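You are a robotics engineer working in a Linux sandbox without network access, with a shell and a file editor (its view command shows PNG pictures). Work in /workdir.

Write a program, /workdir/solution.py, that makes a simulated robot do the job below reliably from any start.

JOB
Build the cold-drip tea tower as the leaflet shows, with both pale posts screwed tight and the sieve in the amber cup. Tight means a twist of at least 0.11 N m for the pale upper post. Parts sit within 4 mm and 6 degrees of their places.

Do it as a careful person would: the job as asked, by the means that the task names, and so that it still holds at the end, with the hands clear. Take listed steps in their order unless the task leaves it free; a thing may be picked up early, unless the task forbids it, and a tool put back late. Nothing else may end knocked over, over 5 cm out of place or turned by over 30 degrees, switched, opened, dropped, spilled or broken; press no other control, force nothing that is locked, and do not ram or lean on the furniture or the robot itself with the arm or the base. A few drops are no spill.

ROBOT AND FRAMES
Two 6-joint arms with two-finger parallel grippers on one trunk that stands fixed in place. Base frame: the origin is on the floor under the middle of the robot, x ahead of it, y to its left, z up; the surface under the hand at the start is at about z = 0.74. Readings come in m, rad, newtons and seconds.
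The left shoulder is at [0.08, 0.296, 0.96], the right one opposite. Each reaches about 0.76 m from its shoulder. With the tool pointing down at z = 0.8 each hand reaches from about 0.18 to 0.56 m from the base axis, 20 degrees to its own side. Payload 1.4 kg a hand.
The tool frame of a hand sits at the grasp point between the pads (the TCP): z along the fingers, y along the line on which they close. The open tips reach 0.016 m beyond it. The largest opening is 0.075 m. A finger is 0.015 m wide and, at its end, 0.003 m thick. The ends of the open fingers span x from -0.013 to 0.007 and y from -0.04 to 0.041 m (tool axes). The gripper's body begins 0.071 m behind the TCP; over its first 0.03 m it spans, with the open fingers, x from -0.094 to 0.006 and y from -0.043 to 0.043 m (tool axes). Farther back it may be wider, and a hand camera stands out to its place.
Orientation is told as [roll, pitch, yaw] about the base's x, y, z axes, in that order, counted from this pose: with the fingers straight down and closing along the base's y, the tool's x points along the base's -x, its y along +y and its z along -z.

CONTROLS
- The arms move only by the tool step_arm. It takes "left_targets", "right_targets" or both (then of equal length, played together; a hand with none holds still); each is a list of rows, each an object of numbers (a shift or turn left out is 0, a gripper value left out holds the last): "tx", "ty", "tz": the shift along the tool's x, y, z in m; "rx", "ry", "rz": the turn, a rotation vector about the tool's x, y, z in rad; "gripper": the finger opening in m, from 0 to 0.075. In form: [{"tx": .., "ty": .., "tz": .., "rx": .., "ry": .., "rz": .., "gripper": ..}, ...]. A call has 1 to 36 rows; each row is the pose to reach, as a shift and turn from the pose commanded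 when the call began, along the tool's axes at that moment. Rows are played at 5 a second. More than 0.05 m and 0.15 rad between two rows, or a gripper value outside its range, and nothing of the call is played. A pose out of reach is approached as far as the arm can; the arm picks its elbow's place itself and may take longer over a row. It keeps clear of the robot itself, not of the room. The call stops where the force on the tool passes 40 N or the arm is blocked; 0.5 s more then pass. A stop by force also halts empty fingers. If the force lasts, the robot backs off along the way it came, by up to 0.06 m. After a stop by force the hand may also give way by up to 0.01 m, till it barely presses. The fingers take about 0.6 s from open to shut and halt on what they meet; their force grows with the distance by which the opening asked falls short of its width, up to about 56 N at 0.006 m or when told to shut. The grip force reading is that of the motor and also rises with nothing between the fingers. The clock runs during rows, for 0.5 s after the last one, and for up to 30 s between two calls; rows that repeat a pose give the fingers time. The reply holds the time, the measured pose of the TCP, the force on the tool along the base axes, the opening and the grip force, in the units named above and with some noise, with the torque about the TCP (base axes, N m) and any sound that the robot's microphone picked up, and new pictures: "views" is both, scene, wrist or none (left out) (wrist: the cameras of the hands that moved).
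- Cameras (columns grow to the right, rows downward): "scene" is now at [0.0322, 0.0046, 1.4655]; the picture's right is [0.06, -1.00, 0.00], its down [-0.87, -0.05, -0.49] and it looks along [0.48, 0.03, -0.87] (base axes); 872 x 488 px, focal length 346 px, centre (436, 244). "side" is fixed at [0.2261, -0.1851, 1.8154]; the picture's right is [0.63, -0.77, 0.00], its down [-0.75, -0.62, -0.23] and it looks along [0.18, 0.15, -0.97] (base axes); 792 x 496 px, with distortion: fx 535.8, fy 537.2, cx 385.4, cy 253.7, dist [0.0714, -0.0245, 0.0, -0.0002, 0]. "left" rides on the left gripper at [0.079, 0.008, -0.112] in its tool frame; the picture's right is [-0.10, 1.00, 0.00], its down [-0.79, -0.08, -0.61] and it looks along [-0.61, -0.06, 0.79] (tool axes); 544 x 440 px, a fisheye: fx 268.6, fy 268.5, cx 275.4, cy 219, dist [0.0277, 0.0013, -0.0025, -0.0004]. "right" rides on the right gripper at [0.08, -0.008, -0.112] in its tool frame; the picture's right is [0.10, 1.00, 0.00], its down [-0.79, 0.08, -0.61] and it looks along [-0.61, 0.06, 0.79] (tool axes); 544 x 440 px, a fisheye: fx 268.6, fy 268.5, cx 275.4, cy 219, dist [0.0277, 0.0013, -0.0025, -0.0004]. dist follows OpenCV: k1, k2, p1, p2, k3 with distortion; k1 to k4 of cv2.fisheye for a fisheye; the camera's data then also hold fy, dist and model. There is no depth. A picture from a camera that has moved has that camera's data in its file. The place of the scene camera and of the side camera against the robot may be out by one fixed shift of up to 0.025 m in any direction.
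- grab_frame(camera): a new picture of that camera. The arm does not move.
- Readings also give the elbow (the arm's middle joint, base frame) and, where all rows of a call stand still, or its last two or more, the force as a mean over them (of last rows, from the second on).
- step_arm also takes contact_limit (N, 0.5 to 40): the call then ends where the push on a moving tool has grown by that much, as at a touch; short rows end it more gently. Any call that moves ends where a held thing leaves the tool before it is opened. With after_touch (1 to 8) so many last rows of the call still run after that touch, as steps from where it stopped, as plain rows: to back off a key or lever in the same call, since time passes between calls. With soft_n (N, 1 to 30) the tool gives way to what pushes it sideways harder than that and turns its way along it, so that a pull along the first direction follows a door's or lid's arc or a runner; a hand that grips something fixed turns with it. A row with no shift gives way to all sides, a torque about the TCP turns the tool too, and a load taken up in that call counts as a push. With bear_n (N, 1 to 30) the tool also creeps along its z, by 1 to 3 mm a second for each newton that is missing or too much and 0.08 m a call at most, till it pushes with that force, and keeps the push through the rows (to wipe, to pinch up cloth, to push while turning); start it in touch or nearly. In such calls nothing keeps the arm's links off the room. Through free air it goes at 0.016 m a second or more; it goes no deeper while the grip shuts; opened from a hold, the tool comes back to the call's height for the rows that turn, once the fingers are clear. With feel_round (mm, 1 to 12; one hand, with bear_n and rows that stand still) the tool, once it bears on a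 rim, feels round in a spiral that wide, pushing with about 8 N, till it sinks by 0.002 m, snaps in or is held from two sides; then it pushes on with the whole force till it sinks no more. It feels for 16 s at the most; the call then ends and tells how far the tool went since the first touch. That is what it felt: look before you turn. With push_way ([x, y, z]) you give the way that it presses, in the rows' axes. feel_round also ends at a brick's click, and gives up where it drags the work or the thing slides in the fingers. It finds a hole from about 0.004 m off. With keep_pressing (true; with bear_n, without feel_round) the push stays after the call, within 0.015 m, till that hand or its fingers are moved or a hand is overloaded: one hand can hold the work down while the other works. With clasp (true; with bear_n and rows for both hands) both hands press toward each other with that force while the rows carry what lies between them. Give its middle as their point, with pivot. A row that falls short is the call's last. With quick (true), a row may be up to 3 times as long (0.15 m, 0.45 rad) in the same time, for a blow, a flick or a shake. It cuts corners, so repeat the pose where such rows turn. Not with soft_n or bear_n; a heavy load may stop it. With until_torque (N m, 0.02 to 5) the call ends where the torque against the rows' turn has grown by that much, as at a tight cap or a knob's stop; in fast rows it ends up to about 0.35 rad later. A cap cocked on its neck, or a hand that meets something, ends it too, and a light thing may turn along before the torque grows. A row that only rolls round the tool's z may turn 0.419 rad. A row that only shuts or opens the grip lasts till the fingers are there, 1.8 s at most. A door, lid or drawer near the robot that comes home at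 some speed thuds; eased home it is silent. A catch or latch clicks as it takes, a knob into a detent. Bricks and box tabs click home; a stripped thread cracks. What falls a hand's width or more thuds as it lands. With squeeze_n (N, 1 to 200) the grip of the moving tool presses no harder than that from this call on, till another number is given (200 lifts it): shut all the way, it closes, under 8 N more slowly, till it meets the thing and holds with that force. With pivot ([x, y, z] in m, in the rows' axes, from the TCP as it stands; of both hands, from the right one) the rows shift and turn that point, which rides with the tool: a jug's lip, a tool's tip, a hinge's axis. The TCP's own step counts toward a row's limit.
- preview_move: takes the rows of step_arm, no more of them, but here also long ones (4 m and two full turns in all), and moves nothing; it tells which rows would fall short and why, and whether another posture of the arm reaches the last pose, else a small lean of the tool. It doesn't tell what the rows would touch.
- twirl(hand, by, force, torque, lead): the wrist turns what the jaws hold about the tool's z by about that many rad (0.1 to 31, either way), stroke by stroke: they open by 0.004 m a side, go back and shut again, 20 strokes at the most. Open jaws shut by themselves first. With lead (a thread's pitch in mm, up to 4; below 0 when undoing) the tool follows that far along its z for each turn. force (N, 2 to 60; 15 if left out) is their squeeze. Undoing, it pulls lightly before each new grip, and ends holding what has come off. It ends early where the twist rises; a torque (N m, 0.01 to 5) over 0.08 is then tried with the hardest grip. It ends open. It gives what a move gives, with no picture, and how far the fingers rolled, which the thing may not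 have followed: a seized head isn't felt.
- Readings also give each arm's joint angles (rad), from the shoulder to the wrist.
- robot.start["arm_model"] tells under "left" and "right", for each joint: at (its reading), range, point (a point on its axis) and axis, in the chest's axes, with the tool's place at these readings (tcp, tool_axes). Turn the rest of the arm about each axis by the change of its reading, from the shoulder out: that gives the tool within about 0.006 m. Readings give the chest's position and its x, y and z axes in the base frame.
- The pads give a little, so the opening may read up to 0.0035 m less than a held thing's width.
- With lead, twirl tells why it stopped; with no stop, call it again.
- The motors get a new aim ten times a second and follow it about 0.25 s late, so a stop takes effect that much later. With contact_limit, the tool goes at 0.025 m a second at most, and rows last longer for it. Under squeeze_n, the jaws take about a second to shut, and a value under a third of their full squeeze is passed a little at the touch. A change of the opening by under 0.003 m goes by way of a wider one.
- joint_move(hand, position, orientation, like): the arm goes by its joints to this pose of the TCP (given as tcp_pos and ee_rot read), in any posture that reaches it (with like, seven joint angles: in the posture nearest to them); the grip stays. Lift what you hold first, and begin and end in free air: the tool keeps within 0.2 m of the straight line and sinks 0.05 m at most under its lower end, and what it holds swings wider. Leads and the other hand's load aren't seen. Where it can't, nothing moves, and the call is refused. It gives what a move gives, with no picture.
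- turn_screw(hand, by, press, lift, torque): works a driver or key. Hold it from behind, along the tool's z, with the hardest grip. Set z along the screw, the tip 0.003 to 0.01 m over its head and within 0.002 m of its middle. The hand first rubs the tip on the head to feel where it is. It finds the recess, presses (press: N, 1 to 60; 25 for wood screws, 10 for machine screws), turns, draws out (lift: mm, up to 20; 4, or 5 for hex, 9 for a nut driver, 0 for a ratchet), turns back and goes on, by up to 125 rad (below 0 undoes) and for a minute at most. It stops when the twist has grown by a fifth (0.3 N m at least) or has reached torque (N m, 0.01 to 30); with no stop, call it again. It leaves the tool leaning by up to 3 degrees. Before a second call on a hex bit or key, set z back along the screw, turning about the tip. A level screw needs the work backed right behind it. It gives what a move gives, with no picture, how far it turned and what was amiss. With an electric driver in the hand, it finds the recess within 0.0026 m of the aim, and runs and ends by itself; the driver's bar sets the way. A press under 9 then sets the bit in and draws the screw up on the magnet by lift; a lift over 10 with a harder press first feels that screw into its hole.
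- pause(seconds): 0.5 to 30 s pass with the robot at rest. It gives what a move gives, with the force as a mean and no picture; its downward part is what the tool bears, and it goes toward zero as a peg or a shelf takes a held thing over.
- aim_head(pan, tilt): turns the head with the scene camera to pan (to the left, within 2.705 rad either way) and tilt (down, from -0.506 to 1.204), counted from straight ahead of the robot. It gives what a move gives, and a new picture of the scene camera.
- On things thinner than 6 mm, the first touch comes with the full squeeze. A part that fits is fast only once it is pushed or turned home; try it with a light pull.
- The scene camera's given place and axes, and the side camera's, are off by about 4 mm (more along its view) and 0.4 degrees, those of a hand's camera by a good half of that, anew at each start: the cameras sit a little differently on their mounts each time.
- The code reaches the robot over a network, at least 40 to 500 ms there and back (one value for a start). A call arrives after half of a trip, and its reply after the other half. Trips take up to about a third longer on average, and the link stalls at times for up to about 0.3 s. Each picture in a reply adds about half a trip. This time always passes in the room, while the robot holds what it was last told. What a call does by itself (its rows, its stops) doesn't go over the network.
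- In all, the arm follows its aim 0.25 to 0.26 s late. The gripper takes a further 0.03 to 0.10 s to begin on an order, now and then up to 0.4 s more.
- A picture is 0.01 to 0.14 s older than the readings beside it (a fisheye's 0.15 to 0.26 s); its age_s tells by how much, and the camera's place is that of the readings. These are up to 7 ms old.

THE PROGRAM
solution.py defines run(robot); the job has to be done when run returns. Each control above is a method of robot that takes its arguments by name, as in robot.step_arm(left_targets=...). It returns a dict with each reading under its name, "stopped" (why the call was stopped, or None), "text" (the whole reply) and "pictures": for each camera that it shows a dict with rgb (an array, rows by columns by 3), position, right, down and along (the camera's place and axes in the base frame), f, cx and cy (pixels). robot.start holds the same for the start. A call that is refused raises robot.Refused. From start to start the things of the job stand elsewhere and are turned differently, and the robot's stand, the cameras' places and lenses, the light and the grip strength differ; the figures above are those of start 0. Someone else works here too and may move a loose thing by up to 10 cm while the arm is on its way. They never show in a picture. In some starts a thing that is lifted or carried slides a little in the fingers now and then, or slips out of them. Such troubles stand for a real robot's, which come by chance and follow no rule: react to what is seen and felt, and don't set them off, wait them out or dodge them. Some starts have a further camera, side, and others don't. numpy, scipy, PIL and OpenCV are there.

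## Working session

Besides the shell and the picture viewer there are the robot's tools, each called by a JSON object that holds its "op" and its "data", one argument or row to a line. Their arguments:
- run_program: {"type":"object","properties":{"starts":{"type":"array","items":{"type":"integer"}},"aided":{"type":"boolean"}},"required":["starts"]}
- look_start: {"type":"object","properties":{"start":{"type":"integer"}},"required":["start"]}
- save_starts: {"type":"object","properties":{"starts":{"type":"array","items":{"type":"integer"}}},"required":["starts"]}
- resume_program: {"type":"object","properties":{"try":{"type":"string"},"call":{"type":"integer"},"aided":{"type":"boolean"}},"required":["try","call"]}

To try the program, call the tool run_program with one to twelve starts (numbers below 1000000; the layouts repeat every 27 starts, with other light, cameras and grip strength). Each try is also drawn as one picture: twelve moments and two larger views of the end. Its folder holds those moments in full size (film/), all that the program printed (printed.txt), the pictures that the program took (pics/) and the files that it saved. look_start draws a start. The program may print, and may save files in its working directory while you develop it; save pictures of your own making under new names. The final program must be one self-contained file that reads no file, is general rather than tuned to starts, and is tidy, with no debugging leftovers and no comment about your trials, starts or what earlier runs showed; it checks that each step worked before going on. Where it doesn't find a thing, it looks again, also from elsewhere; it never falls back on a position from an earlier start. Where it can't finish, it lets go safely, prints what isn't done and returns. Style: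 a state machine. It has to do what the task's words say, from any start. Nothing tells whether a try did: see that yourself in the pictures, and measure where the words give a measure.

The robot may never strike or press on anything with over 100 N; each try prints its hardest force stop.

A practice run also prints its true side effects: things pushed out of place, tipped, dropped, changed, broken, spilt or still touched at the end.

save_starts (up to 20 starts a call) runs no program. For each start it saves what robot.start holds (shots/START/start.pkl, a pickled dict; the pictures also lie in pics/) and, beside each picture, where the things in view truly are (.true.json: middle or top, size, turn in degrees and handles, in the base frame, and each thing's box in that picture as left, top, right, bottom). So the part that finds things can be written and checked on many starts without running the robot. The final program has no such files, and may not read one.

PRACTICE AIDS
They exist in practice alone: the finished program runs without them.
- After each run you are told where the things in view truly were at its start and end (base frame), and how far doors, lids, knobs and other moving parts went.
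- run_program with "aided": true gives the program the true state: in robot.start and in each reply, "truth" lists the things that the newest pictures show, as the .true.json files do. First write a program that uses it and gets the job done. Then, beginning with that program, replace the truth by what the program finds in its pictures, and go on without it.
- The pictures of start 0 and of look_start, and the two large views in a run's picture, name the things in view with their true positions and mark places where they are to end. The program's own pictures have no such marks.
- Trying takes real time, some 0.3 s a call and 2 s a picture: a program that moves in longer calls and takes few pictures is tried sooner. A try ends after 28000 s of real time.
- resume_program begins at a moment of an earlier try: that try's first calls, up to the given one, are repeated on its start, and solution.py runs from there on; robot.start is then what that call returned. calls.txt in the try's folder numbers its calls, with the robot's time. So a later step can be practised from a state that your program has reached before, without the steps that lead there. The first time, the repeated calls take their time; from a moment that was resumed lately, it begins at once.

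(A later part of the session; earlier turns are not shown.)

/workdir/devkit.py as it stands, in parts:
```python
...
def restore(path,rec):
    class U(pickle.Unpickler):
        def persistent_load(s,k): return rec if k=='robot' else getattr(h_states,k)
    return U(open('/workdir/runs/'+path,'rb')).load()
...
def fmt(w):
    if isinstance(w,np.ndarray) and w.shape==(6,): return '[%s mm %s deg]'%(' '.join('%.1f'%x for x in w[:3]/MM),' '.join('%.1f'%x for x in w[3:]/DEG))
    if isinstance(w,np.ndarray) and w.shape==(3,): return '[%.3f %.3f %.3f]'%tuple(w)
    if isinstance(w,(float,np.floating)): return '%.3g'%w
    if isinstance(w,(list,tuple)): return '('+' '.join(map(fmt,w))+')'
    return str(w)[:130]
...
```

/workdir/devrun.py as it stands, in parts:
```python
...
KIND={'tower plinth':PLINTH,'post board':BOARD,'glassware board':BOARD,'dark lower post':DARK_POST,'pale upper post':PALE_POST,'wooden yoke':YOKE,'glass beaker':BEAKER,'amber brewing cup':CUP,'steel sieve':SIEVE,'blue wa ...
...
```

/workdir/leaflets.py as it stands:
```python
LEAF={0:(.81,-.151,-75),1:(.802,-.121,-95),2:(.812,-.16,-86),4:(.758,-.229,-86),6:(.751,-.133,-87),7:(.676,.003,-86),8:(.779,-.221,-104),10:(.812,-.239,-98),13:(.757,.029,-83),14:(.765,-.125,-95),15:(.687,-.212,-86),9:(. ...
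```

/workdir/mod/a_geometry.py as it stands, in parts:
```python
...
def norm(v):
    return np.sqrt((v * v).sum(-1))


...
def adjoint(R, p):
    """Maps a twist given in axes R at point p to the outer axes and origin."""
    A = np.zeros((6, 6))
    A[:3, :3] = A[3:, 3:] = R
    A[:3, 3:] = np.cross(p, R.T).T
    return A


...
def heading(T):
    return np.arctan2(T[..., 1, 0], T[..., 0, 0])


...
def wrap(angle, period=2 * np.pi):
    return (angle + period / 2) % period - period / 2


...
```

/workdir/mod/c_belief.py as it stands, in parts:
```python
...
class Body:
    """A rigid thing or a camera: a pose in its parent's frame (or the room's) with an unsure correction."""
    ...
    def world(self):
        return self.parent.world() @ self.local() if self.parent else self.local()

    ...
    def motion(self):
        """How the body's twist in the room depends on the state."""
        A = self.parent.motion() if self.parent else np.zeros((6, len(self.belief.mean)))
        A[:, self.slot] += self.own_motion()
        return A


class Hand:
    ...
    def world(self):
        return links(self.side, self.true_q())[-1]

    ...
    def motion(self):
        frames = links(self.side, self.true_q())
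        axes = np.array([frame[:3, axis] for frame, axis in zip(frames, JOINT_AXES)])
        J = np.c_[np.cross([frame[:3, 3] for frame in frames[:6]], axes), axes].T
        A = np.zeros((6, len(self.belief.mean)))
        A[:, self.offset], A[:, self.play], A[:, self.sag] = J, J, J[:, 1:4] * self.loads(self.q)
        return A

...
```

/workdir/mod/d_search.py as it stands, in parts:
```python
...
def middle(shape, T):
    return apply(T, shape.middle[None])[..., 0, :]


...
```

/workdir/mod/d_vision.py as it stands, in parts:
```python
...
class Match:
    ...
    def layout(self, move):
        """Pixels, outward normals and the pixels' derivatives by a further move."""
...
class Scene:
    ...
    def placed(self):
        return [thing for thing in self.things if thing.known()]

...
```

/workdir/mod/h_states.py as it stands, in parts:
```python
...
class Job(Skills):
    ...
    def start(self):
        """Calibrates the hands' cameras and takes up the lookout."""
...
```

View /workdir/tmp/m.png

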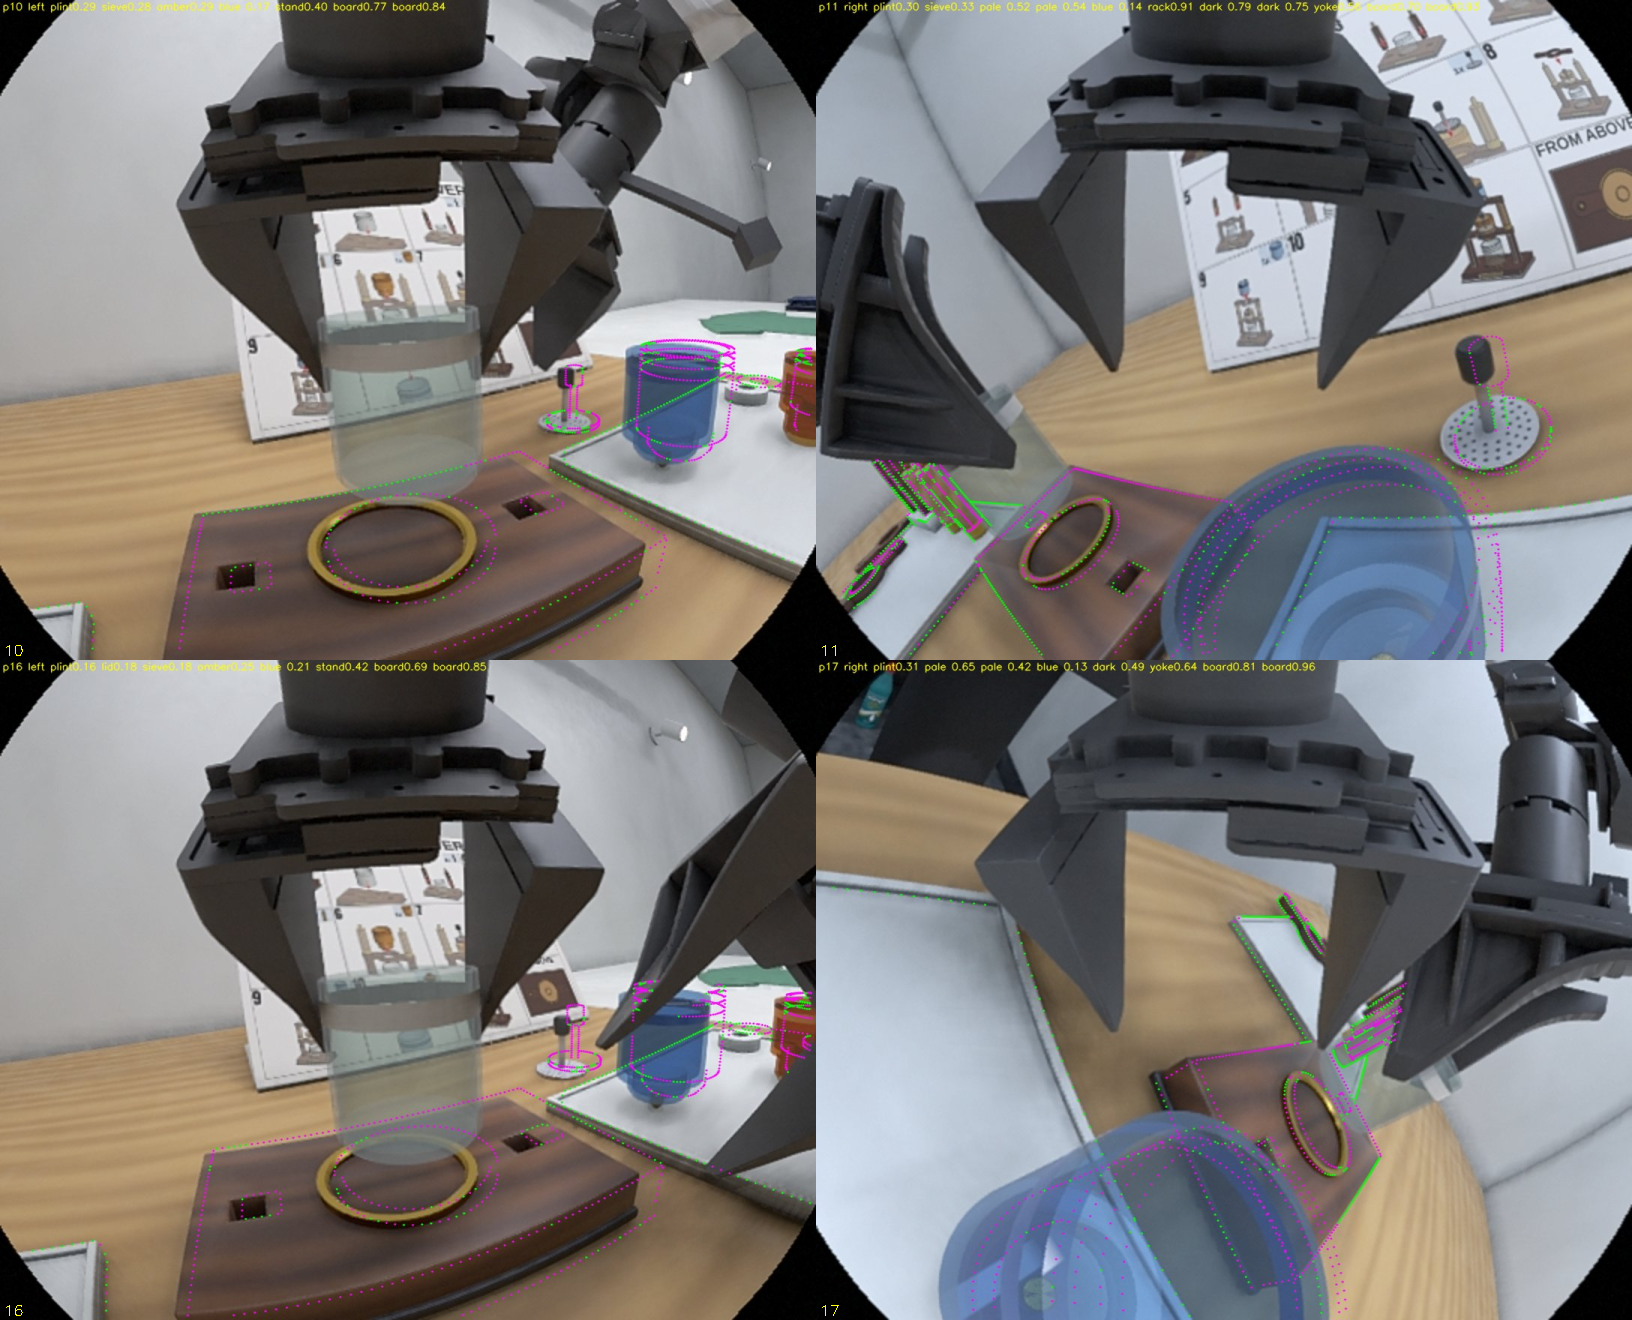

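```bash
cd /workdir; cat dev.py | head -40; ls runs/021_start47/ck | sort -n | tr '\n' ' '; grep -v "TRUTH dark\|TRUTH pale\|TRUTH wooden yoke" runs/021_start47/log.txt | head -90 | cut -c1-170
```

```text
# development helpers
import sys; sys.path.insert(0,'/workdir/mod')
from d_vision import *
import pickle,time,json
from PIL import Image
np.set_printoptions(precision=2,suppress=True,linewidth=200)
def overlay(view,fits,scale=2,crop=None,size=None,label='',gamma=.75):
    im=cv2.resize((255*(view.rgb/255.)**gamma).astype(np.uint8),None,fx=scale,fy=scale,interpolation=cv2.INTER_CUBIC)
    for f in fits:
        for u,g in zip(f.pixels,f.found):
            if np.all(np.abs(u)<2000): cv2.circle(im,tuple(np.round(((u+.5)*scale-.5)*16).astype(int)),13,(0,255,0) if g>.4 else (255,0,255),-1,cv2.LINE_AA,4)
    if size is not None and fits:
        c=(fits[0].pixels.min(0)+fits[0].pixels.max(0))/2 if crop is None else np.array(crop)
        im=cv2.getRectSubPix(im,(int(size[0]*scale),int(size[1]*scale)),tuple(map(float,np.round(c*scale)+.5)))
    if view.fisheye is not None: im=np.ascontiguousarray(im[::-1,::-1])
    cv2.putText(im,label,(3,13),0,.45,(255,255,0),1,cv2.LINE_AA)
    return im
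def tile(ims,cols,out='/workdir/tmp/m.png'):
    h=max(i.shape[0] for i in ims);w=max(i.shape[1] for i in ims)
    W=np.zeros((h*((len(ims)+cols-1)//cols),w*cols,3),np.uint8)
    for k,i in enumerate(ims): W[(k//cols)*h:(k//cols)*h+i.shape[0],(k%cols)*w:(k%cols)*w+i.shape[1]]=i
    Image.fromarray(W).save(out)
def param_terms(match,fit,make,par,free,reach=2.0):
    """normal equations over (move6, params) for one match"""
    eye=apply(inv(match.start),match.camera[None,:3,3])[0]
    base=make(**par).edges(eye); idx=np.array([np.argmin(np.abs(base[:,:9]-r[:9]).sum(1)) for r in match.rows])
    px,n,J=match.layout(fit.move); off,clear=match.offsets(px,n,reach); T=nudge(match.start,fit.move)
    Jn=(n[...,None]*J).sum(1); cols=[]
    for k in free:
        for e in (1e-4,-1e-4):
            rows=cached(make,par,k,e).edges(eye)
            if len(rows)==len(base) and np.abs(rows[:,:3]-base[:,:3]).max()<1e-5: break
        cols.append(((((rows[idx,:3]-base[idx,:3])@T[:3,:3].T)*Jn[:,:3]).sum(1)/e) if len(rows)==len(base) else np.zeros(len(idx)))
    Jf=np.column_stack([Jn]+cols); w=match.weight*clear/(1+(off/(reach*.5))**2)**2/.35**2/(1+match.weight.sum()/60)
    return Jf.T@(w[:,None]*Jf),Jf.T@(w*(off+Jn@fit.move))
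_c={}
def cached(make,par,k,e):
    key=(make,tuple(par.items()),k,e)
    if key not in _c:
        if len(_c)>300: _c.clear()
0.pkl 3.pkl 7.pkl 9.pkl 26.pkl 31.pkl 34.pkl 38.pkl 43.pkl 46.pkl 55.pkl 71.pkl 73.pkl 74.pkl 78.pkl 80.pkl 82.pkl 99.pkl 108.pkl 112.pkl 116.pkl 120.pkl 123.pkl 127.pkl 141.pkl 143.pkl 145.pkl 162.pkl 177.pkl 179.pkl 181.pkl 198.pkl 203.pkl 206.pkl 215.pkl 234.pkl 237.pkl 239.pkl 257.pkl 262.pkl 265.pkl 269.pkl 327.pkl 330.pkl 395.pkl 397.pkl 415.pkl 436.pkl 439.pkl 504.pkl 506.pkl 518.pkl 520.pkl 524.pkl 526.pkl 543.pkl 566.pkl 569.pkl 571.pkl 588.pkl 609.pkl 612.pkl 614.pkl 631.pkl 650.pkl 653.pkl 655.pkl 673.pkl 695.pkl 698.pkl 700.pkl 717.pkl 750.pkl 753.pkl c0 p0 t0 STATE START beaker
c3 p0 t7 STATE SURVEY beaker
c7 p0 t9 find plinth 0.779 True ([0.567 0.011 0.755] 0.0147)
c7 p0 t9 find board 0.761 True ([0.493 -0.250 0.745] 0.0187)
c7 p0 t9 find board 0.741 True ([0.495 0.273 0.745] 0.0377)
c7 p0 t9 find leaflet 0.796 True ([0.861 -0.183 0.872] 0.0365)
c7 p0 t9 find yoke 0.789 True ([0.434 0.339 0.752] 0.585)
c7 p0 t9 find yoke 0.788 True ([0.494 0.458 0.746] 0.0303)
c7 p0 t9 find dark post 0.71 True ([0.557 0.313 0.808] 0.528)
c7 p0 t9 find dark post 0.692 True ([0.552 0.373 0.809] 0.615)
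c7 p0 t9 find blue flask 0.669 True ([0.545 -0.161 0.782] 0.21)
c7 p0 t9 find amber cup 0.682 True ([0.463 -0.265 0.775] 0.278)
c7 p0 t9 find pale post 0.748 True ([0.567 0.185 0.794] 0.0303)
c7 p0 t9 find pale post 0.731 True ([0.563 0.244 0.795] 0.049)
c7 p0 t9 find beaker 0.666 True ([0.376 0.027 0.768] 0.177)
c7 p0 t9 find sieve 0.783 True ([0.652 -0.195 0.764] 0.0701)
c7 p0 t9 find lid 0.633 True ([0.447 -0.344 0.759] 0.381)
c7 p3 t9 doubted () cpu 36.2
c7 p3 t9 STATE CHOOSE beaker
c9 p4 t41 plan left -0.511 45 0.054 False
c9 p4 t41 STATE TAKE beaker
c14 p6 t50 approach 0.06 0.608 [-59.5 -2.1 -116.1 mm -0.3 0.4 0.6 deg]
c17 p7 t54 approach 0.03 0.675 [-0.3 -1.7 -58.8 mm 0.2 0.2 -0.2 deg]
c20 p8 t58 approach 0.008 0.633 [0.3 0.5 -31.0 mm -0.1 0.0 -0.2 deg]
c26 p9 t67 in hand (0.608 0.571)
c26 p9 t67 held 0.0527 0.608 [-1.2 -0.0 0.7 mm -0.0 1.0 -0.0 deg]
c26 p9 t67 STATE DELIVER beaker
c31 p11 t78 low (blue flask l 0.171 1) (blue flask r 0.143 0.547) (sieve l 0.284 0.975) (sieve r 0.327 0.956) (plinth l 0.294 0.827) (plinth r 0.303 0.905)
c31 p11 t78 TROUBLE Trouble('not where it was: blue flask, sieve, sieve, plinth, plinth')
c31 p11 t78 STATE RECOVER beaker
c34 p12 t84 low (plinth l 0.281 0.834) (blue flask l 0.173 1)
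c34 p12 t84 in hand (0.633 0.62)
c34 p12 t84 STATE SURVEY beaker
c38 p12 t86 find plinth 0.638 True ([0.570 0.010 0.756] 0.603)
c38 p12 t86 find blue flask 0.575 True ([0.540 -0.162 0.786] 0.606)
c38 p12 t86 find sieve 0.67 True ([0.644 -0.196 0.771] 0.97)
c38 p15 t86 doubted () cpu 51.3
c38 p15 t86 STATE DELIVER beaker
c43 p17 t110 low (blue flask l 0.214 0.709) (blue flask r 0.133 0.551) (pale post r 0.419 0.653) (sieve l 0.185 0.981) (plinth l 0.164 0.9) (plinth r 0.308 0.966)
c43 p17 t110 TROUBLE Trouble('not where it was: blue flask, sieve')
c43 p17 t110 STATE RECOVER beaker
c46 p18 t116 low (plinth l 0.167 0.893) (blue flask l 0.218 0.697)
c46 p18 t116 in hand (0.647 0.644)
c46 p18 t116 STATE SURVEY beaker
c50 p18 t118 find blue flask 0.45 False False
c50 p18 t118 find sieve 0.794 True ([0.651 -0.189 0.764] 0.262)
c50 p21 t118 doubted (blue flask) cpu 65.5
c55 p21 t139 find blue flask 0.541 True ([0.545 -0.154 0.783] 0.23)
c55 p24 t139 doubted () cpu 74.9
c55 p24 t139 STATE DELIVER beaker
c58 p25 t153 low (plinth l 0.168 0.87)
c58 p25 t153 in hand (0.608 0.589)
c61 p26 t156 low (plinth l 0.186 0.912)
c66 p26 t163 above (0.186 0.616) 4 [-1.0 0.4 7.7 mm -0.0 0.3 0.0 deg]
c67 p26 t165 down 0.5 [-0.6 1.0 1.4 mm 0.1 0.1 0.2 deg] 1
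c69 p27 t166 low (plinth l 0.191 0.952)
c69 p27 t166 seated (0.191 0.636) [-0.1 1.0 1.9 mm 0.1 0.1 -0.1 deg]
c70 p27 t168 TRUTH glass beaker [0.567 0.006 0.801] -> [0.571 0.007 0.798] tilt 7 yaw -104
c71 p27 t170 STATE INSPECT beaker
c73 p28 t171 low (blue flask l 0.216 1) (pale post l 0.361 0.763) (beaker l 0.401 1)
c73 p28 t171 TROUBLE Trouble('not where it was: blue flask')
c73 p28 t171 STATE RECOVER beaker
c74 p28 t175 STATE SURVEY beaker
c78 p28 t176 find blue flask 0.689 True ([0.541 -0.165 0.784] 1.19)
c78 p31 t176 doubted () cpu 82.7
c78 p31 t176 STATE CHOOSE beaker
c80 p32 t185 low (sieve s 0.4 0.944)
c80 p32 t185 STATE CHOOSE first dark post
c82 p33 t187 low (sieve s 0.393 0.944)
c82 p33 t187 plan left -0.549 60 0.021 False
c82 p33 t187 STATE TAKE first dark post
c85 p34 t192 low (sieve s 0.412 0.944)
c87 p35 t194 approach 0.06 0.896 [-57.6 -2.6 -95.0 mm -0.1 0.2 -1.4 deg]
c90 p36 t199 approach 0.03 0.875 [0.5 0.0 -59.3 mm -0.0 0.1 0.2 deg]
c93 p37 t202 approach 0.008 0.889 [1.8 -0.7 -29.5 mm 0.5 0.3 0.4 deg]
c99 p38 t211 in hand (0.861 0.824 0.677)
c99 p38 t211 held 0.0202 0.861 [-1.0 -0.0 0.0 mm 0.2 -0.1 -0.1 deg]
c99 p38 t211 STATE DELIVER first dark post
c104 p40 t223 low (blue flask l 0.391 1) (blue flask r 0.169 0.907) (beaker r 0.243 0.524) (sieve l 0.396 0.969) (plinth r 0.142 0.933)
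c104 p40 t223 in hand (0.517 0.48 0.408)
c108 p42 t228 low (blue flask l 0.264 1) (blue flask r 0.173 0.907) (sieve l 0.313 0.968) (plinth l 0.377 0.697) (plinth r 0.171 0.863) (dark post r 0.242 0.765)
c108 p42 t228 TROUBLE Trouble('not where it was: blue flask, sieve')
c108 p42 t228 STATE RECOVER first dark post
c112 p43 t236 low (blue flask l 0.276 1) (sieve l 0.324 0.969)
c112 p43 t236 in hand (0.804 0.767 0.621)
c112 p43 t236 STATE SURVEY first dark post
c116 p43 t238 find blue flask 0.562 True ([0.531 -0.166 0.785] 0.197)
c116 p43 t238 find sieve 0.812 True ([0.647 -0.197 0.766] 0.684)
c116 p46 t238 doubted () cpu 97.7
c116 p46 t238 STATE DELIVER first dark post
```

```bash
cd /workdir; cat > an20.py <<'E'
# belief vs truth in checkpoints
from devkit import *
import glob
def load(run,n): return restore(f'{run}/ck/{n}.pkl',None)
def truth_of(k):
    L=layout(k); out=[]
    for t in L:
        s=KIND[t['name']]; out.append((s,np.array(t['centre']),t))
    return out
if __name__=='__main__':
    run=sys.argv[1]; k=int(run.split('start')[1]); TR=truth_of(k)
    for n in map(int,sys.argv[2:]):
        job=load(run,n); sc=job.scene; b=sc.belief; print('ck',n)
        for t in sc.placed():
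            c=[x for x in TR if x[0] is t.shape]
            if not c or t.shape is LEAFLET: continue
            m=middle(t.shape,t.world()); x=min(c,key=lambda x:norm(x[1]-m)); e=(m-x[1])/MM
            A=adjoint(np.eye(3),-t.world()[:3,3])@t.motion(); S=np.sqrt(np.diag(A@b.cov@A.T))
            if norm(e)<30: print(f'  {t.name:11s} err',e.round(1),'sig',(S[:3]/MM).round(1),'yaw err %.1f sig %.2f'%(wrap(heading(t.world())-x[2]['yaw']*DEG,np.pi)/DEG,S[5]/DEG) if t.shape in(PLINTH,BOARD,YOKE) else '')
        for h in job.hands:
            print(' ',h.side,'off',b.mean[h.offset]/DEG,'+-',np.sqrt(np.diag(b.cov)[h.offset])/DEG,'sag',b.mean[h.sag]/DEG,'play',b.mean[h.play]/DEG)
            print('      cam',fmt(b.mean[h.camera.slot]),fmt(np.sqrt(np.diag(b.cov)[h.camera.slot])))
        print('  head',fmt(b.mean[sc.head.slot]),fmt(np.sqrt(np.diag(b.cov)[sc.head.slot])))
E
python3 an20.py 021_start47 7 26 31 327
```

```text
ck 7
  plinth      err [-6.1  4.3 -0.2] sig [1.4 1.4 0.2] yaw err 0.1 sig 0.28
  board       err [-5.5  2.2 -3.5] sig [1.6 1.4 0.2] yaw err -0.0 sig 0.22
  board       err [-4.   4.6 -6.1] sig [1.7 1.4 0.2] yaw err -0.2 sig 0.22
  yoke        err [-5.6  5.1 -2.7] sig [1.8 1.4 0.3] yaw err -0.4 sig 0.28
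  yoke        err [-5.2  6.7 -2.2] sig [2.1 1.4 0.4] yaw err 0.4 sig 0.27
  dark post   err [-5.7  5.3 -1. ] sig [1.8 1.4 0.4] 
  dark post   err [-5.7  5.4 -1.3] sig [1.9 1.5 0.4] 
  blue flask  err [-6.8  3.6 -0.8] sig [1.5 1.4 0.3] 
  amber cup   err [-6.2  3.2 -2.2] sig [1.6 1.3 0.3] 
  pale post   err [-6.6  4.8 -0.4] sig [1.5 1.4 0.4] 
  pale post   err [-6.3  5.1 -0.3] sig [1.6 1.4 0.3] 
  beaker      err [-7.4  4.7 -1.4] sig [1.4 1.3 0.3] 
  sieve       err [-4.8  3.4 -0.7] sig [1.6 1.5 0.4] 
  lid         err [-6.3  2.7 -3. ] sig [1.8 1.4 0.5] 
  left off [ 0.34 -0.36 -0.03  1.23  1.8  -2.48] +- [0.42 0.5  0.63 0.49 0.42 0.52] sag [-0.   -0.    0.03] play [ 0.01 -0.01 -0.    0.09  0.13 -0.01]
      cam [0.3 -1.2 -3.3 mm -0.1 -0.2 -0.2 deg] [0.3 0.5 0.4 mm 0.1 0.1 0.2 deg]
  right off [ 0.91  0.35 -0.25  3.1   0.46 -4.45] +- [0.41 0.5  0.63 0.5  0.41 0.51] sag [ 0.   -0.02  0.06] play [ 0.01  0.01 -0.01  0.22  0.03 -0.02]
      cam [0.2 -1.0 0.1 mm -0.2 0.1 -0.2 deg] [0.3 0.5 0.4 mm 0.1 0.1 0.2 deg]
  head [3.9 -0.6 -3.6 mm 0.2 -0.2 0.1 deg] [1.7 2.4 1.4 mm 0.1 0.1 0.2 deg]
ck 26
  plinth      err [-4.9  4.  -0.2] sig [1.  1.2 0.2] yaw err 0.2 sig 0.20
  board       err [-5.   2.  -3.5] sig [1.4 1.2 0.2] yaw err -0.2 sig 0.18
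  board       err [-1.8  5.3 -6.3] sig [0.9 1.1 0.2] yaw err -0.3 sig 0.17
  yoke        err [-3.5  5.8 -2.4] sig [1.  1.  0.3] yaw err -0.5 sig 0.24
  yoke        err [-2.5  7.7 -2. ] sig [1.2 1.1 0.4] yaw err 0.3 sig 0.24
  dark post   err [-3.3  5.7 -0.8] sig [1.1 1.2 0.4] 
  dark post   err [-3.1  6.  -1. ] sig [1.2 1.2 0.4] 
  blue flask  err [-6.   3.3 -0.8] sig [1.2 1.2 0.3] 
  amber cup   err [-5.8  3.  -2.1] sig [1.4 1.1 0.3] 
  pale post   err [-4.6  4.9 -0.4] sig [0.9 1.2 0.4] 
  pale post   err [-4.2  5.3 -0.3] sig [1.  1.2 0.3] 
  sieve       err [-4.1  2.9 -0.8] sig [1.3 1.4 0.4] 
  lid         err [-6.2  2.6 -2.9] sig [1.6 1.2 0.5] 
  left off [ 0.06  0.28 -1.13  1.81  2.21 -2.29] +- [0.22 0.3  0.52 0.39 0.32 0.34] sag [-0.02 -0.01  0.17] play [-0.02 -0.03 -0.04  0.19  0.12  0.01]
      cam [0.2 -1.0 -3.1 mm -0.1 -0.1 -0.1 deg] [0.3 0.5 0.4 mm 0.1 0.1 0.2 deg]
  right off [ 0.97  0.31 -0.25  3.1   0.43 -4.68] +- [0.4  0.4  0.61 0.49 0.41 0.45] sag [ 0.   -0.02  0.06] play [ 0.01  0.   -0.    0.18  0.03 -0.02]
      cam [0.2 -1.0 0.1 mm -0.2 0.1 -0.2 deg] [0.3 0.5 0.4 mm 0.1 0.1 0.2 deg]
  head [5.5 -1.0 -2.1 mm 0.3 -0.2 -0.0 deg] [1.4 1.7 1.2 mm 0.1 0.1 0.2 deg]
ck 31
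  plinth      err [-7.4  1.3 -0.3] sig [0.7 1.  0.2] yaw err -0.1 sig 0.18
  board       err [-9.1 -0.8 -3.5] sig [0.9 0.9 0.2] yaw err -0.6 sig 0.14
  board       err [-3.4  3.2 -6. ] sig [0.9 0.9 0.2] yaw err -0.6 sig 0.14
  yoke        err [-4.5  3.9 -2.3] sig [1.  0.8 0.3] yaw err -0.8 sig 0.22
  yoke        err [-3.   5.4 -2. ] sig [1.2 0.9 0.3] yaw err -0.0 sig 0.22
  dark post   err [-4.4  3.2 -0.8] sig [1.  1.  0.4] 
  dark post   err [-4.2  3.4 -0.8] sig [1.1 1.  0.4] 
  blue flask  err [-9.5  0.6 -0.9] sig [0.9 1.  0.3] 
  amber cup   err [-9.8  0.7 -2.1] sig [0.9 0.9 0.3] 
  pale post   err [-6.5  2.4 -0.3] sig [0.8 1.  0.3] 
  pale post   err [-5.8  2.8 -0.3] sig [0.9 1.  0.3] 
  sieve       err [-7.7 -0.5 -0.9] sig [1.  1.1 0.4] 
  lid         err [-10.6   0.1  -3. ] sig [1.1 0.9 0.4] 
  left off [-0.28  0.21 -0.81  1.99  2.33 -2.35] +- [0.18 0.28 0.5  0.38 0.29 0.27] sag [-0.01 -0.09 -0.12] play [-0.16  0.03 -0.18 -0.59  0.22  0.04]
      cam [0.2 -1.2 -3.1 mm -0.2 -0.2 -0.2 deg] [0.2 0.5 0.4 mm 0.1 0.1 0.2 deg]
  right off [-0.2  -0.07 -0.08  3.58  0.05 -3.52] +- [0.18 0.35 0.6  0.43 0.32 0.3 ] sag [-0.04 -0.07 -0.16] play [ 0.04 -0.03 -0.15 -0.38 -0.51  0.17]
      cam [-0.0 -0.9 0.3 mm -0.2 0.2 -0.2 deg] [0.2 0.5 0.4 mm 0.1 0.1 0.2 deg]
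  head [3.0 0.4 -1.1 mm 0.2 -0.1 -0.4 deg] [1.1 1.6 1.1 mm 0.1 0.1 0.1 deg]
ck 327
  plinth      err [-8.6 -0.5  0.5] sig [0.3 0.5 0.1] yaw err -0.7 sig 0.09
  board       err [-11.4  -5.1  -3.8] sig [0.4 0.4 0.2] yaw err -0.7 sig 0.05
  board       err [-5.2  1.6 -6.6] sig [0.4 0.4 0.2] yaw err -0.9 sig 0.06
  yoke        err [-3.4  2.4 -0.7] sig [0.6 0.4 0.2] yaw err -0.4 sig 0.09
  blue flask  err [-10.8  -0.    1. ] sig [0.3 0.5 0.1] 
  amber cup   err [-11.5  -2.2  -1. ] sig [0.4 0.4 0.2] 
  pale post   err [-4.9  0.5 -0.5] sig [0.5 0.7 0.4] 
  sieve       err [-10.9  -2.    0. ] sig [0.4 0.5 0.1] 
  lid         err [-13.3  -2.5  -1.1] sig [0.5 0.4 0.3] 
  left off [-1.04  0.22 -1.36  1.59  2.5  -1.81] +- [0.06 0.16 0.32 0.24 0.12 0.16] sag [-0.06  0.09 -0.16] play [-0.17 -0.14 -0.05  0.27 -0.   -0.05]
      cam [0.5 -1.1 -3.6 mm -0.1 -0.2 -0.2 deg] [0.2 0.3 0.3 mm 0.1 0.1 0.1 deg]
  right off [-0.98  0.6  -0.59  4.92  0.26 -2.68] +- [0.07 0.16 0.42 0.27 0.13 0.16] sag [-0.04 -0.16 -0.11] play [ 0.22  0.28 -0.78 -0.16 -0.46 -0.7 ]
      cam [-0.3 0.1 0.5 mm 0.1 0.2 0.0 deg] [0.2 0.3 0.3 mm 0.0 0.1 0.1 deg]
  head [3.3 2.5 1.8 mm 0.0 0.1 -0.6 deg] [0.7 0.9 0.6 mm 0.0 0.1 0.1 deg]
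```

```bash
cd /workdir; cat > an21.py <<'E'
from an20 import *
for run in sorted(glob.glob('runs/021_*')):
    run=run[5:]; k=int(run.split('start')[1]); TR=truth_of(k)
    cks=sorted(int(f.split('/')[-1][:-4]) for f in glob.glob(f'runs/{run}/ck/*.pkl'))
    first=next(n for n in cks if n>3)
    s=pickle.load(open(f'shots/{k%27}/start.pkl','rb'))
    for n in (first,min(cks,key=lambda c:abs(c-150)),cks[-1]):
        job=load(run,n); sc=job.scene; b=sc.belief; row=[]
        for t in sc.placed():
            if t.shape not in (PLINTH,BOARD): continue
            c=[x for x in TR if x[0] is t.shape]; m=middle(t.shape,t.world()); x=min(c,key=lambda x:norm(x[1]-m)); e=(m-x[1])/MM
            row.append((x[1][1],'%5.1f %5.1f %4.1f'%(e[0],e[1],wrap(heading(t.world())-x[2]['yaw']*DEG,np.pi)/DEG)))
        print(run[9:],'%4d'%n,' | '.join(r[1] for r in sorted(row)),' L',' '.join('%4.1f'%v for v in b.mean[job.hands[0].offset]/DEG),'R',' '.join('%4.1f'%v for v in b.mean[job.hands[1].offset]/DEG))
    print('     chest',job.arms.reply['chest position'],np.array(job.arms.reply['chest axes'])[0],'sag',b.mean[job.hands[0].sag]/DEG,b.mean[job.hands[1].sag]/DEG)
E
python3 an21.py
```

```text
27   13  -1.0   2.1  0.1 |  -2.5   2.0  0.4 |  -2.6   3.3 -0.1  L  1.4 -0.6 -0.4  1.2 -0.9  1.1 R -0.8  0.0 -0.4  1.3  2.1  1.6
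27  149  -0.5  -0.2  0.4 |  -2.0   2.5  0.6 |  -3.8   2.7  0.2  L  1.1 -0.7 -0.9  1.1 -1.2  1.3 R -1.1  0.6 -1.3  1.7  2.2  2.2
27  756  -4.1  -1.5  0.1 |  -4.4  -1.0  0.6 |  -4.2   0.3 -0.1  L  0.7 -0.8  0.0  1.0 -1.0  1.7 R -1.0  0.1 -1.6  1.6  1.9  2.0
     chest [-0.0, 0.0, 0.9601] [1. 0. 0.] sag [-0.01 -0.07 -0.21] [-0.03  0.08  0.19]
28   12  -3.8   0.6 -0.4 |  -3.8   1.7 -0.1 |  -0.0   3.8 -0.3  L  1.0  0.2 -0.6  0.7 -1.2 -2.7 R -0.1  0.6 -0.0  1.8  0.3 -1.7
28  183  -9.4  -5.8 -0.7 |  -6.2  -6.6 -0.7 |  -0.7  -2.4 -0.6  L -0.1 -0.4 -0.9  0.9 -0.8 -2.0 R -0.9  0.3 -0.0  2.5 -0.3 -1.4
28  850 -10.6  -6.3 -0.8 |  -7.9  -6.8 -0.5 |  -1.2  -3.3 -0.9  L -0.5 -0.3 -1.1  1.0 -0.5 -1.7 R -0.9  0.1  0.4  2.9 -0.4 -1.3
     chest [0.0002, -0.0, 0.96] [1. 0. 0.] sag [-0.04  0.08 -0.15] [-0.06 -0.16  0.34]
34   17  -3.4  -3.5 -0.5 |  -4.1  -3.7 -0.6 |  -1.7  -3.8 -0.3  L -2.4  2.8 -1.4  2.7 -0.7  6.3 R  0.4  0.1  0.1  0.6 -2.7  1.3
34  153  -7.6   0.1  0.3 | -11.9  -2.4  0.4 | -14.3  -0.1  0.4  L  0.2  1.8 -3.0  5.1 -0.1  4.0 R  1.2  0.1  0.1  0.8 -2.8  1.4
34  804 -10.4   0.4  1.3 | -19.0  -3.5  0.8 | -23.6   1.0  1.1  L  1.0  0.1 -2.1  5.2 -0.4  4.5 R  1.6 -0.3 -0.2  0.9 -2.7  1.9
     chest [0.0002, -0.0001, 0.9599] [1. 0. 0.] sag [-0.04  0.3  -0.12] [-0.08  0.06  0.  ]
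35    7   5.5  -4.4 -0.8 |   7.5  -6.0 -0.5 |  13.0  -4.8 -0.4  L -0.8  0.8 -0.8 -0.8 -0.5 -1.5 R -0.2  1.3 -1.2  1.7  0.8 -7.2
35  152  -7.4  -7.0 -0.9 |  -2.3  -8.1 -1.2 |   4.0  -6.4 -1.0  L -0.8  0.5 -0.1 -0.1 -0.2 -2.7 R -2.1  0.1 -0.5  3.2  0.8 -5.3
35 1027 -10.0  -6.5 -1.2 |  -4.2  -8.2 -0.9 |   2.4  -6.6 -1.2  L -1.2 -0.0 -0.3 -0.5  0.5 -2.1 R -2.1 -0.2 -1.0  3.6  0.8 -5.3
     chest [-0.0002, 0.0, 0.9602] [1. 0. 0.] sag [-0.05 -0.09  0.18] [-0.03  0.06 -0.5 ]
37   13  -0.2  -5.0 -0.1 |   0.4  -5.5 -0.5 |   5.1  -4.3 -0.5  L -0.2  0.3 -1.2  1.2 -0.1  1.3 R -0.4  0.7 -1.0  1.7  0.7  2.1
37  149  -6.9  -5.9 -0.3 |  -5.0  -6.3 -0.6 |  -1.3  -5.6 -1.0  L -0.4 -0.1 -1.4  1.8 -0.4  0.8 R -1.1 -0.1 -1.2  2.6  0.6  2.9
37  731  -9.7  -5.9 -0.5 |  -7.1  -6.3 -0.7 |  -3.7  -5.8 -1.1  L -0.5 -0.4 -0.7  1.7 -0.2  0.9 R -0.9 -0.1 -0.2  2.9  0.4  2.9
     chest [0.0001, 0.0002, 0.9597] [1. 0. 0.] sag [-0.   -0.08 -0.17] [-0.01 -0.15  0.02]
40    7   4.7  11.8  0.9 |  -0.4  11.8  0.4 |  -1.0  12.2  0.7  L  1.6  2.0 -1.6  1.5 -0.7  1.8 R  2.0 -0.7  0.3 -1.2 -0.4 -0.8
40  137   2.0   7.5  1.1 |  -3.4   7.9  0.4 |  -6.6   8.1  1.0  L  1.5  0.9  0.2  1.8 -0.2  2.1 R  1.0  0.3 -1.0 -0.5 -0.5  0.8
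40  762  -0.4   6.0  1.3 |  -6.6   6.9  0.5 | -11.0   6.8  1.2  L  1.3 -0.3  0.9  1.8 -0.0  2.1 R  1.1  0.2  0.5 -0.3 -0.9  0.9
     chest [0.0, -0.0, 0.96] [1. 0. 0.] sag [-0.02 -0.27  0.32] [-0.05 -0.26  0.29]
41   17  17.6   4.5  0.4 |  13.7   2.8  0.0 |  14.4   4.1  0.4  L -2.3  0.8 -0.9 -0.6  2.7  0.9 R -0.4 -0.6  0.0 -4.6  1.9  0.0
41  157  14.9  12.0  1.6 |   6.4  11.0  1.1 |   1.4  12.1  1.6  L  0.6  0.1 -1.8  0.6  3.6 -1.2 R  1.0 -0.7  0.6 -4.8  1.4 -0.3
41  655  16.5  15.0  2.0 |   3.9  12.0  1.6 |  -1.8  14.6  1.9  L  0.8  0.2 -1.8  0.9  3.9 -1.1 R  1.5 -0.5  0.4 -4.7  1.4 -0.4
     chest [0.0001, 0.0001, 0.9599] [1. 0. 0.] sag [-0.06  0.15 -0.17] [-0.07 -0.16  0.01]
42   17  10.1   2.6  0.8 |   4.7   5.3  0.9 |   2.0   3.2  1.1  L  0.5  0.7 -1.0  1.3  0.5  1.0 R  1.3 -1.0 -0.4 -2.1 -2.0 -2.3
42  145  11.4   2.9  0.9 |   5.3   8.5  1.3 |  -0.2   7.2  1.4  L  1.2  0.6 -1.4  1.2  1.3  0.8 R  1.7 -0.3 -0.8 -2.6 -2.2 -2.3
42  733  12.3   3.9  1.3 |   4.1   9.4  1.2 |  -2.3   6.7  1.6  L  1.3  0.5 -1.0  1.5  1.5  0.5 R  2.1 -0.2 -0.2 -2.7 -2.3 -2.5
     chest [0.0001, -0.0001, 0.9599] [1. 0. 0.] sag [-0.03 -0.02 -0.13] [-0.04 -0.15  0.04]
45   12  21.7  -2.3  0.5 |  19.9  -2.5  0.3 |  21.6  -3.9  0.2  L -1.5  0.5 -1.0 -2.9  0.6  2.9 R -0.8 -0.6 -0.8 -3.3  1.8  5.2
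45  151  19.1   1.4  1.2 |  15.7   1.9  0.7 |  14.4   3.0  0.8  L  0.7  0.3 -0.7 -2.3  0.5  0.9 R  0.0 -1.0 -0.8 -3.7  1.5  5.1
45  433  18.5   2.0  1.2 |  15.4   2.7  0.9 |  13.4   3.4  0.7  L  0.5 -0.3 -0.5 -2.3  0.9  1.2 R  0.1 -0.9 -0.6 -3.7  1.5  5.3
     chest [0.0001, 0.0, 0.9599] [1. 0. 0.] sag [-0.03 -0.05 -0.32] [-0.01 -0.05 -0.08]
47    7  -5.5   2.2 -0.0 |  -6.1   4.3  0.1 |  -4.0   4.6 -0.2  L  0.3 -0.4 -0.0  1.2  1.8 -2.5 R  0.9  0.4 -0.2  3.1  0.5 -4.4
47  145  -9.8  -3.0 -0.7 |  -7.5   1.6 -0.5 |  -4.3   4.0 -0.7  L -0.6  0.0 -0.7  1.4  2.6 -1.8 R -0.7  0.6 -0.8  4.4  0.4 -3.1
47  753 -13.1  -6.3 -0.6 | -11.1  -0.9 -0.3 |  -7.2   0.0 -1.0  L -1.4 -0.5 -0.6  1.7  2.6 -1.6 R -1.2  1.3 -0.3  5.1  0.5 -2.4
     chest [0.0001, 0.0001, 0.9601] [1. 0. 0.] sag [-0.02 -0.01 -0.03] [-0.08 -0.25 -0.1 ]
50   12  22.6   9.1  1.0 |  16.7   9.2  1.1 |  14.6  11.2  1.2  L  0.1 -1.3 -1.9 -1.6  2.2 -2.1 R -0.4 -1.2 -0.5 -4.2  1.3  0.9
50  149  25.4   7.7  1.0 |  21.3   8.1  0.8 |  17.5  10.2  0.9  L  0.4 -1.4 -0.3 -3.8  2.1 -1.8 R  0.3 -0.7 -1.1 -4.3  1.0  0.4
50  518  25.6   7.3  1.0 |  20.9   7.5  0.5 |  17.3   8.7  0.8  L  0.3 -0.9  0.0 -4.1  1.8 -2.0 R  0.4 -0.5 -1.4 -4.5  0.7  0.1
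     chest [-0.0001, 0.0002, 0.9599] [1. 0. 0.] sag [-0.01 -0.14 -0.05] [-0.02 -0.06  0.05]
53   17   1.1  11.2  1.0 |  -6.0   9.8  1.1 |  -9.4  11.9  0.8  L  2.4  1.2 -1.3  3.0 -0.3 -1.5 R  0.8  0.3 -0.7  0.4  1.6 -0.2
53  155  -0.0   7.1  1.2 |  -7.1   4.9  1.2 | -12.8   7.3  0.9  L  1.6  0.2 -0.1  3.1  0.2 -0.9 R  0.2  0.6 -1.7  0.9  1.5  0.7
53  630  -2.2   6.2  1.2 |  -9.5   4.1  1.5 | -14.9   6.2  0.9  L  1.3 -0.3 -0.8  3.2  0.3 -0.5 R  0.4  0.6 -2.0  1.5  1.1  0.4
     chest [-0.0001, -0.0001, 0.9601] [1. 0. 0.] sag [0.01 0.08 0.17] [-0.07  0.17 -0.29]
```

{"op": "save_starts", "data": {
  "starts": [34,47,50]
}}

```text
shots/34: start.pkl, pics/000_scene.true.json, pics/000_right.true.json, pics/000_left.true.json, pics/000_side.true.json
shots/47: start.pkl, pics/000_scene.true.json, pics/000_right.true.json, pics/000_left.true.json, pics/000_side.true.json
shots/50: start.pkl, pics/000_scene.true.json, pics/000_right.true.json, pics/000_left.true.json, pics/000_side.true.json
```

```bash
cd /workdir; python3 - <<'E'
import json,glob
for a in (34,47,50):
    for k in (a,a%27):
        tr={}
        for f in glob.glob(f'shots/{k}/pics/*.true.json'):
            for t in json.load(open(f))['things']: tr[t['name']]=t
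        print(k,[(n[:6],tr[n]['centre'],tr[n]['yaw']) for n in ('tower plinth','post board','glassware board')])
E
```

```text
34 [('tower ', [0.278, 0.173, 0.755], 85.0), ('post b', [0.344, 0.445, 0.753], -100.0), ('glassw', [0.372, -0.103, 0.75], -92.0)]
7 [('tower ', [0.278, 0.173, 0.755], 85.0), ('post b', [0.345, 0.445, 0.753], -100.0), ('glassw', [0.372, -0.103, 0.75], -92.0)]
47 [('tower ', [0.578, 0.009, 0.755], 79.0), ('post b', [0.501, 0.27, 0.753], -86.0), ('glassw', [0.501, -0.249, 0.75], -96.0)]
20 [('tower ', [0.578, 0.009, 0.755], 79.0), ('post b', [0.501, 0.27, 0.753], -86.0), ('glassw', [0.501, -0.249, 0.75], -96.0)]
50 [('tower ', [0.431, 0.021, 0.755], -49.0), ('post b', [0.476, 0.294, 0.753], -100.0), ('glassw', [0.516, -0.258, 0.75], -90.0)]
23 [('tower ', [0.431, 0.021, 0.755], -49.0), ('post b', [0.476, 0.294, 0.753], -100.0), ('glassw', [0.516, -0.258, 0.75], -90.0)]
```

```bash
cd /workdir; cat an15.py; cat fake.py
```

```text
import os; os.environ['OMP_NUM_THREADS']=os.environ['OPENBLAS_NUM_THREADS']='1'
from sv import *
from h_states import *
import d_search
def truth(k):
    L=[(KIND[t['name']],true_pose(t),t) for t in layout(k) if 'leaflet' not in t['name']]
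    return L+([(LEAFLET,shift(*LEAF[k][:2],.74)@turn(2,LEAF[k][2]*DEG),dict(tilt=0))] if k in LEAF else [])
def err(sh,T,L):
    return min([(norm(middle(sh,T)-middle(sh,U))*1e3,(lean(T)/DEG-t['tilt'])) for s,U,t in L if s is sh],default=(0,0))
class R: pass
M={}
def lg(*w):
    if w[0]=='find': M[sys._getframe(1).f_locals['thing']]=w[2]
d_search.log=lg
for k in [STARTS[int(a)] for a in sys.argv[1:]]:
    t0=time.time(); D=pickle.load(open(f'runs/020_start{k}/data.pkl','rb')); r=R(); r.start=D['start']; job=Job(r); sc=job.scene; L=truth(k)
    job.arms.call=lambda *a,**kw:dict(pictures=dict(scene=D['shots'][0]['pic'])); job.park=lambda h:0; job.start()
    job.arms.views=lambda c:views(D,sc,0); job.search(); line=''
    for t in sc.things[:-1]:
        e=err(t.shape,t.world(),L) if t.known() else (99,0)
        line+=' %s%s%s%2.0f'%('!!' if e[0]>(30 if t.shape in LARGE else 20) or abs(e[1])>15 else '',t.name[:3],'?' if t in job.doubted else ' ',M.get(t,0)*100)
    print('%2d'%k,line,'t%.0f'%(time.time()-t0),[round(heading(t.world())/DEG) for t in named(sc,'rack','stand','dark post','pale post')],flush=True)
# kinematic stand-in for the robot with perfect perception, to catch errors and test the planner offline
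import os; os.environ['OMP_NUM_THREADS']=os.environ['OPENBLAS_NUM_THREADS']='1'
from devkit import *
import devkit,g_skills
from leaflets import LEAF
class Fake:
    class Refused(Exception): pass
    def __init__(s,k):
        s.start=pickle.load(open(f'/workdir/shots/{k}/start.pkl','rb')); s.start.pop('truth',0); s.r={a:b for a,b in s.start.items()}; s.T={h:pose(Rotation.from_euler('xyz',s.r[h+'_ee_rot']).as_matrix()@DOWN,s.r[h+'_tcp_pos']) for h in SIDE}; s.turned=0
    def step_arm(s,**kw):
        stopped=None
        for h in SIDE:
            prev=np.eye(4)
            for row in kw.get(h+'_targets',[]):
                D=twist(np.array([row[k] for k in ROW_KEYS])); d=between(prev,D); prev=D; s.r['time_s']+=.2
                assert norm(d[:3])<.05 and norm(d[3:])<.15,d
                if 'gripper' in row: s.r[h+'_finger_gap']=row['gripper'] or (.021 if 'until_torque' in kw else STATE['job'].plan.width)
                if 'until_torque' in kw:
                    s.turned+=norm(d[3:])
                    if s.turned>3.4*2*np.pi: stopped='torque'; break
            s.T[h]=s.T[h]@prev; s.r[h+'_tcp_pos']=s.T[h][:3,3]; s.r[h+'_ee_rot']=Rotation.from_matrix(s.T[h][:3,:3]@DOWN).as_euler('xyz')
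        if 'contact_limit' in kw: s.turned=0
        s.r['time_s']+=.8
        return dict(s.r,stopped=stopped)
    def pause(s,**kw): s.r['time_s']+=.8; return dict(s.r)
    joint_move=aim_head=pause
    def grab_frame(s,camera): return dict(pictures={camera:s.start['pictures'][camera]})
class V:
    def __init__(s,p,c): s.camera=c
def main(k,change=None):
    os.makedirs(f'/workdir/tmp/f_start{k}',exist_ok=True); os.chdir(f'/workdir/tmp/f_start{k}'); open('log.txt','w'); t0=time.process_time()
    f=Fake(k); rec=instrument(f); devkit.checkpoint=lambda j:0
    for m in (g_skills,h_states,sys.modules['f_motion']): m.View=V
    Scene.observe=lambda self,views,things,covers=None:{(t,v):Fit(0,0,0,.8,0,1,0,0) for t in things for v in views}
    def search(self):
        if not self.built['plinth'].known():
            ref=aided_scene(f.start,k); P=[(t.shape,t.world()) for t in ref.things]
            for t in self.doubted:
                i=[s is t.shape for s,_ in P].index(True); t.put(P.pop(i)[1],spread(1,1,1,1))
                if t.shape is LEAFLET and k in LEAF: t.put(shift(*LEAF[k][:2],.74)@turn(2,LEAF[k][2]*DEG),spread(1,.1,.1,.5))
            self.scene.wall=max([.66]+[t.world()[1,3]+.15 for t in self.loose()])
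            if change: change(self)
        self.doubted.clear()
    Skills.search=search
    job=STATE['job']=Job(rec); out=io.StringIO()
    with contextlib.redirect_stdout(out): job.run()
    L=open('log.txt').read().split('\n')
    print(k,'left',len(job.todo),'t%.0f cpu%.0f'%(f.r['time_s'],time.process_time()-t0),' '.join('%s%s%s'%(w[4][0],w[5][:4],'*'*(w[-1]=='True')) for w in map(str.split,L) if w[3:4]==['plan']),[' '.join(w[4:8]) for w in map(str.split,L) if w[3:4]==['screw']],[l[l.index('TROUBLE')+16:][:60] for l in L if 'TROUBLE' in l][:4],flush=True)
if __name__=='__main__':
    for k in sys.argv[1:]: main(int(k))
```

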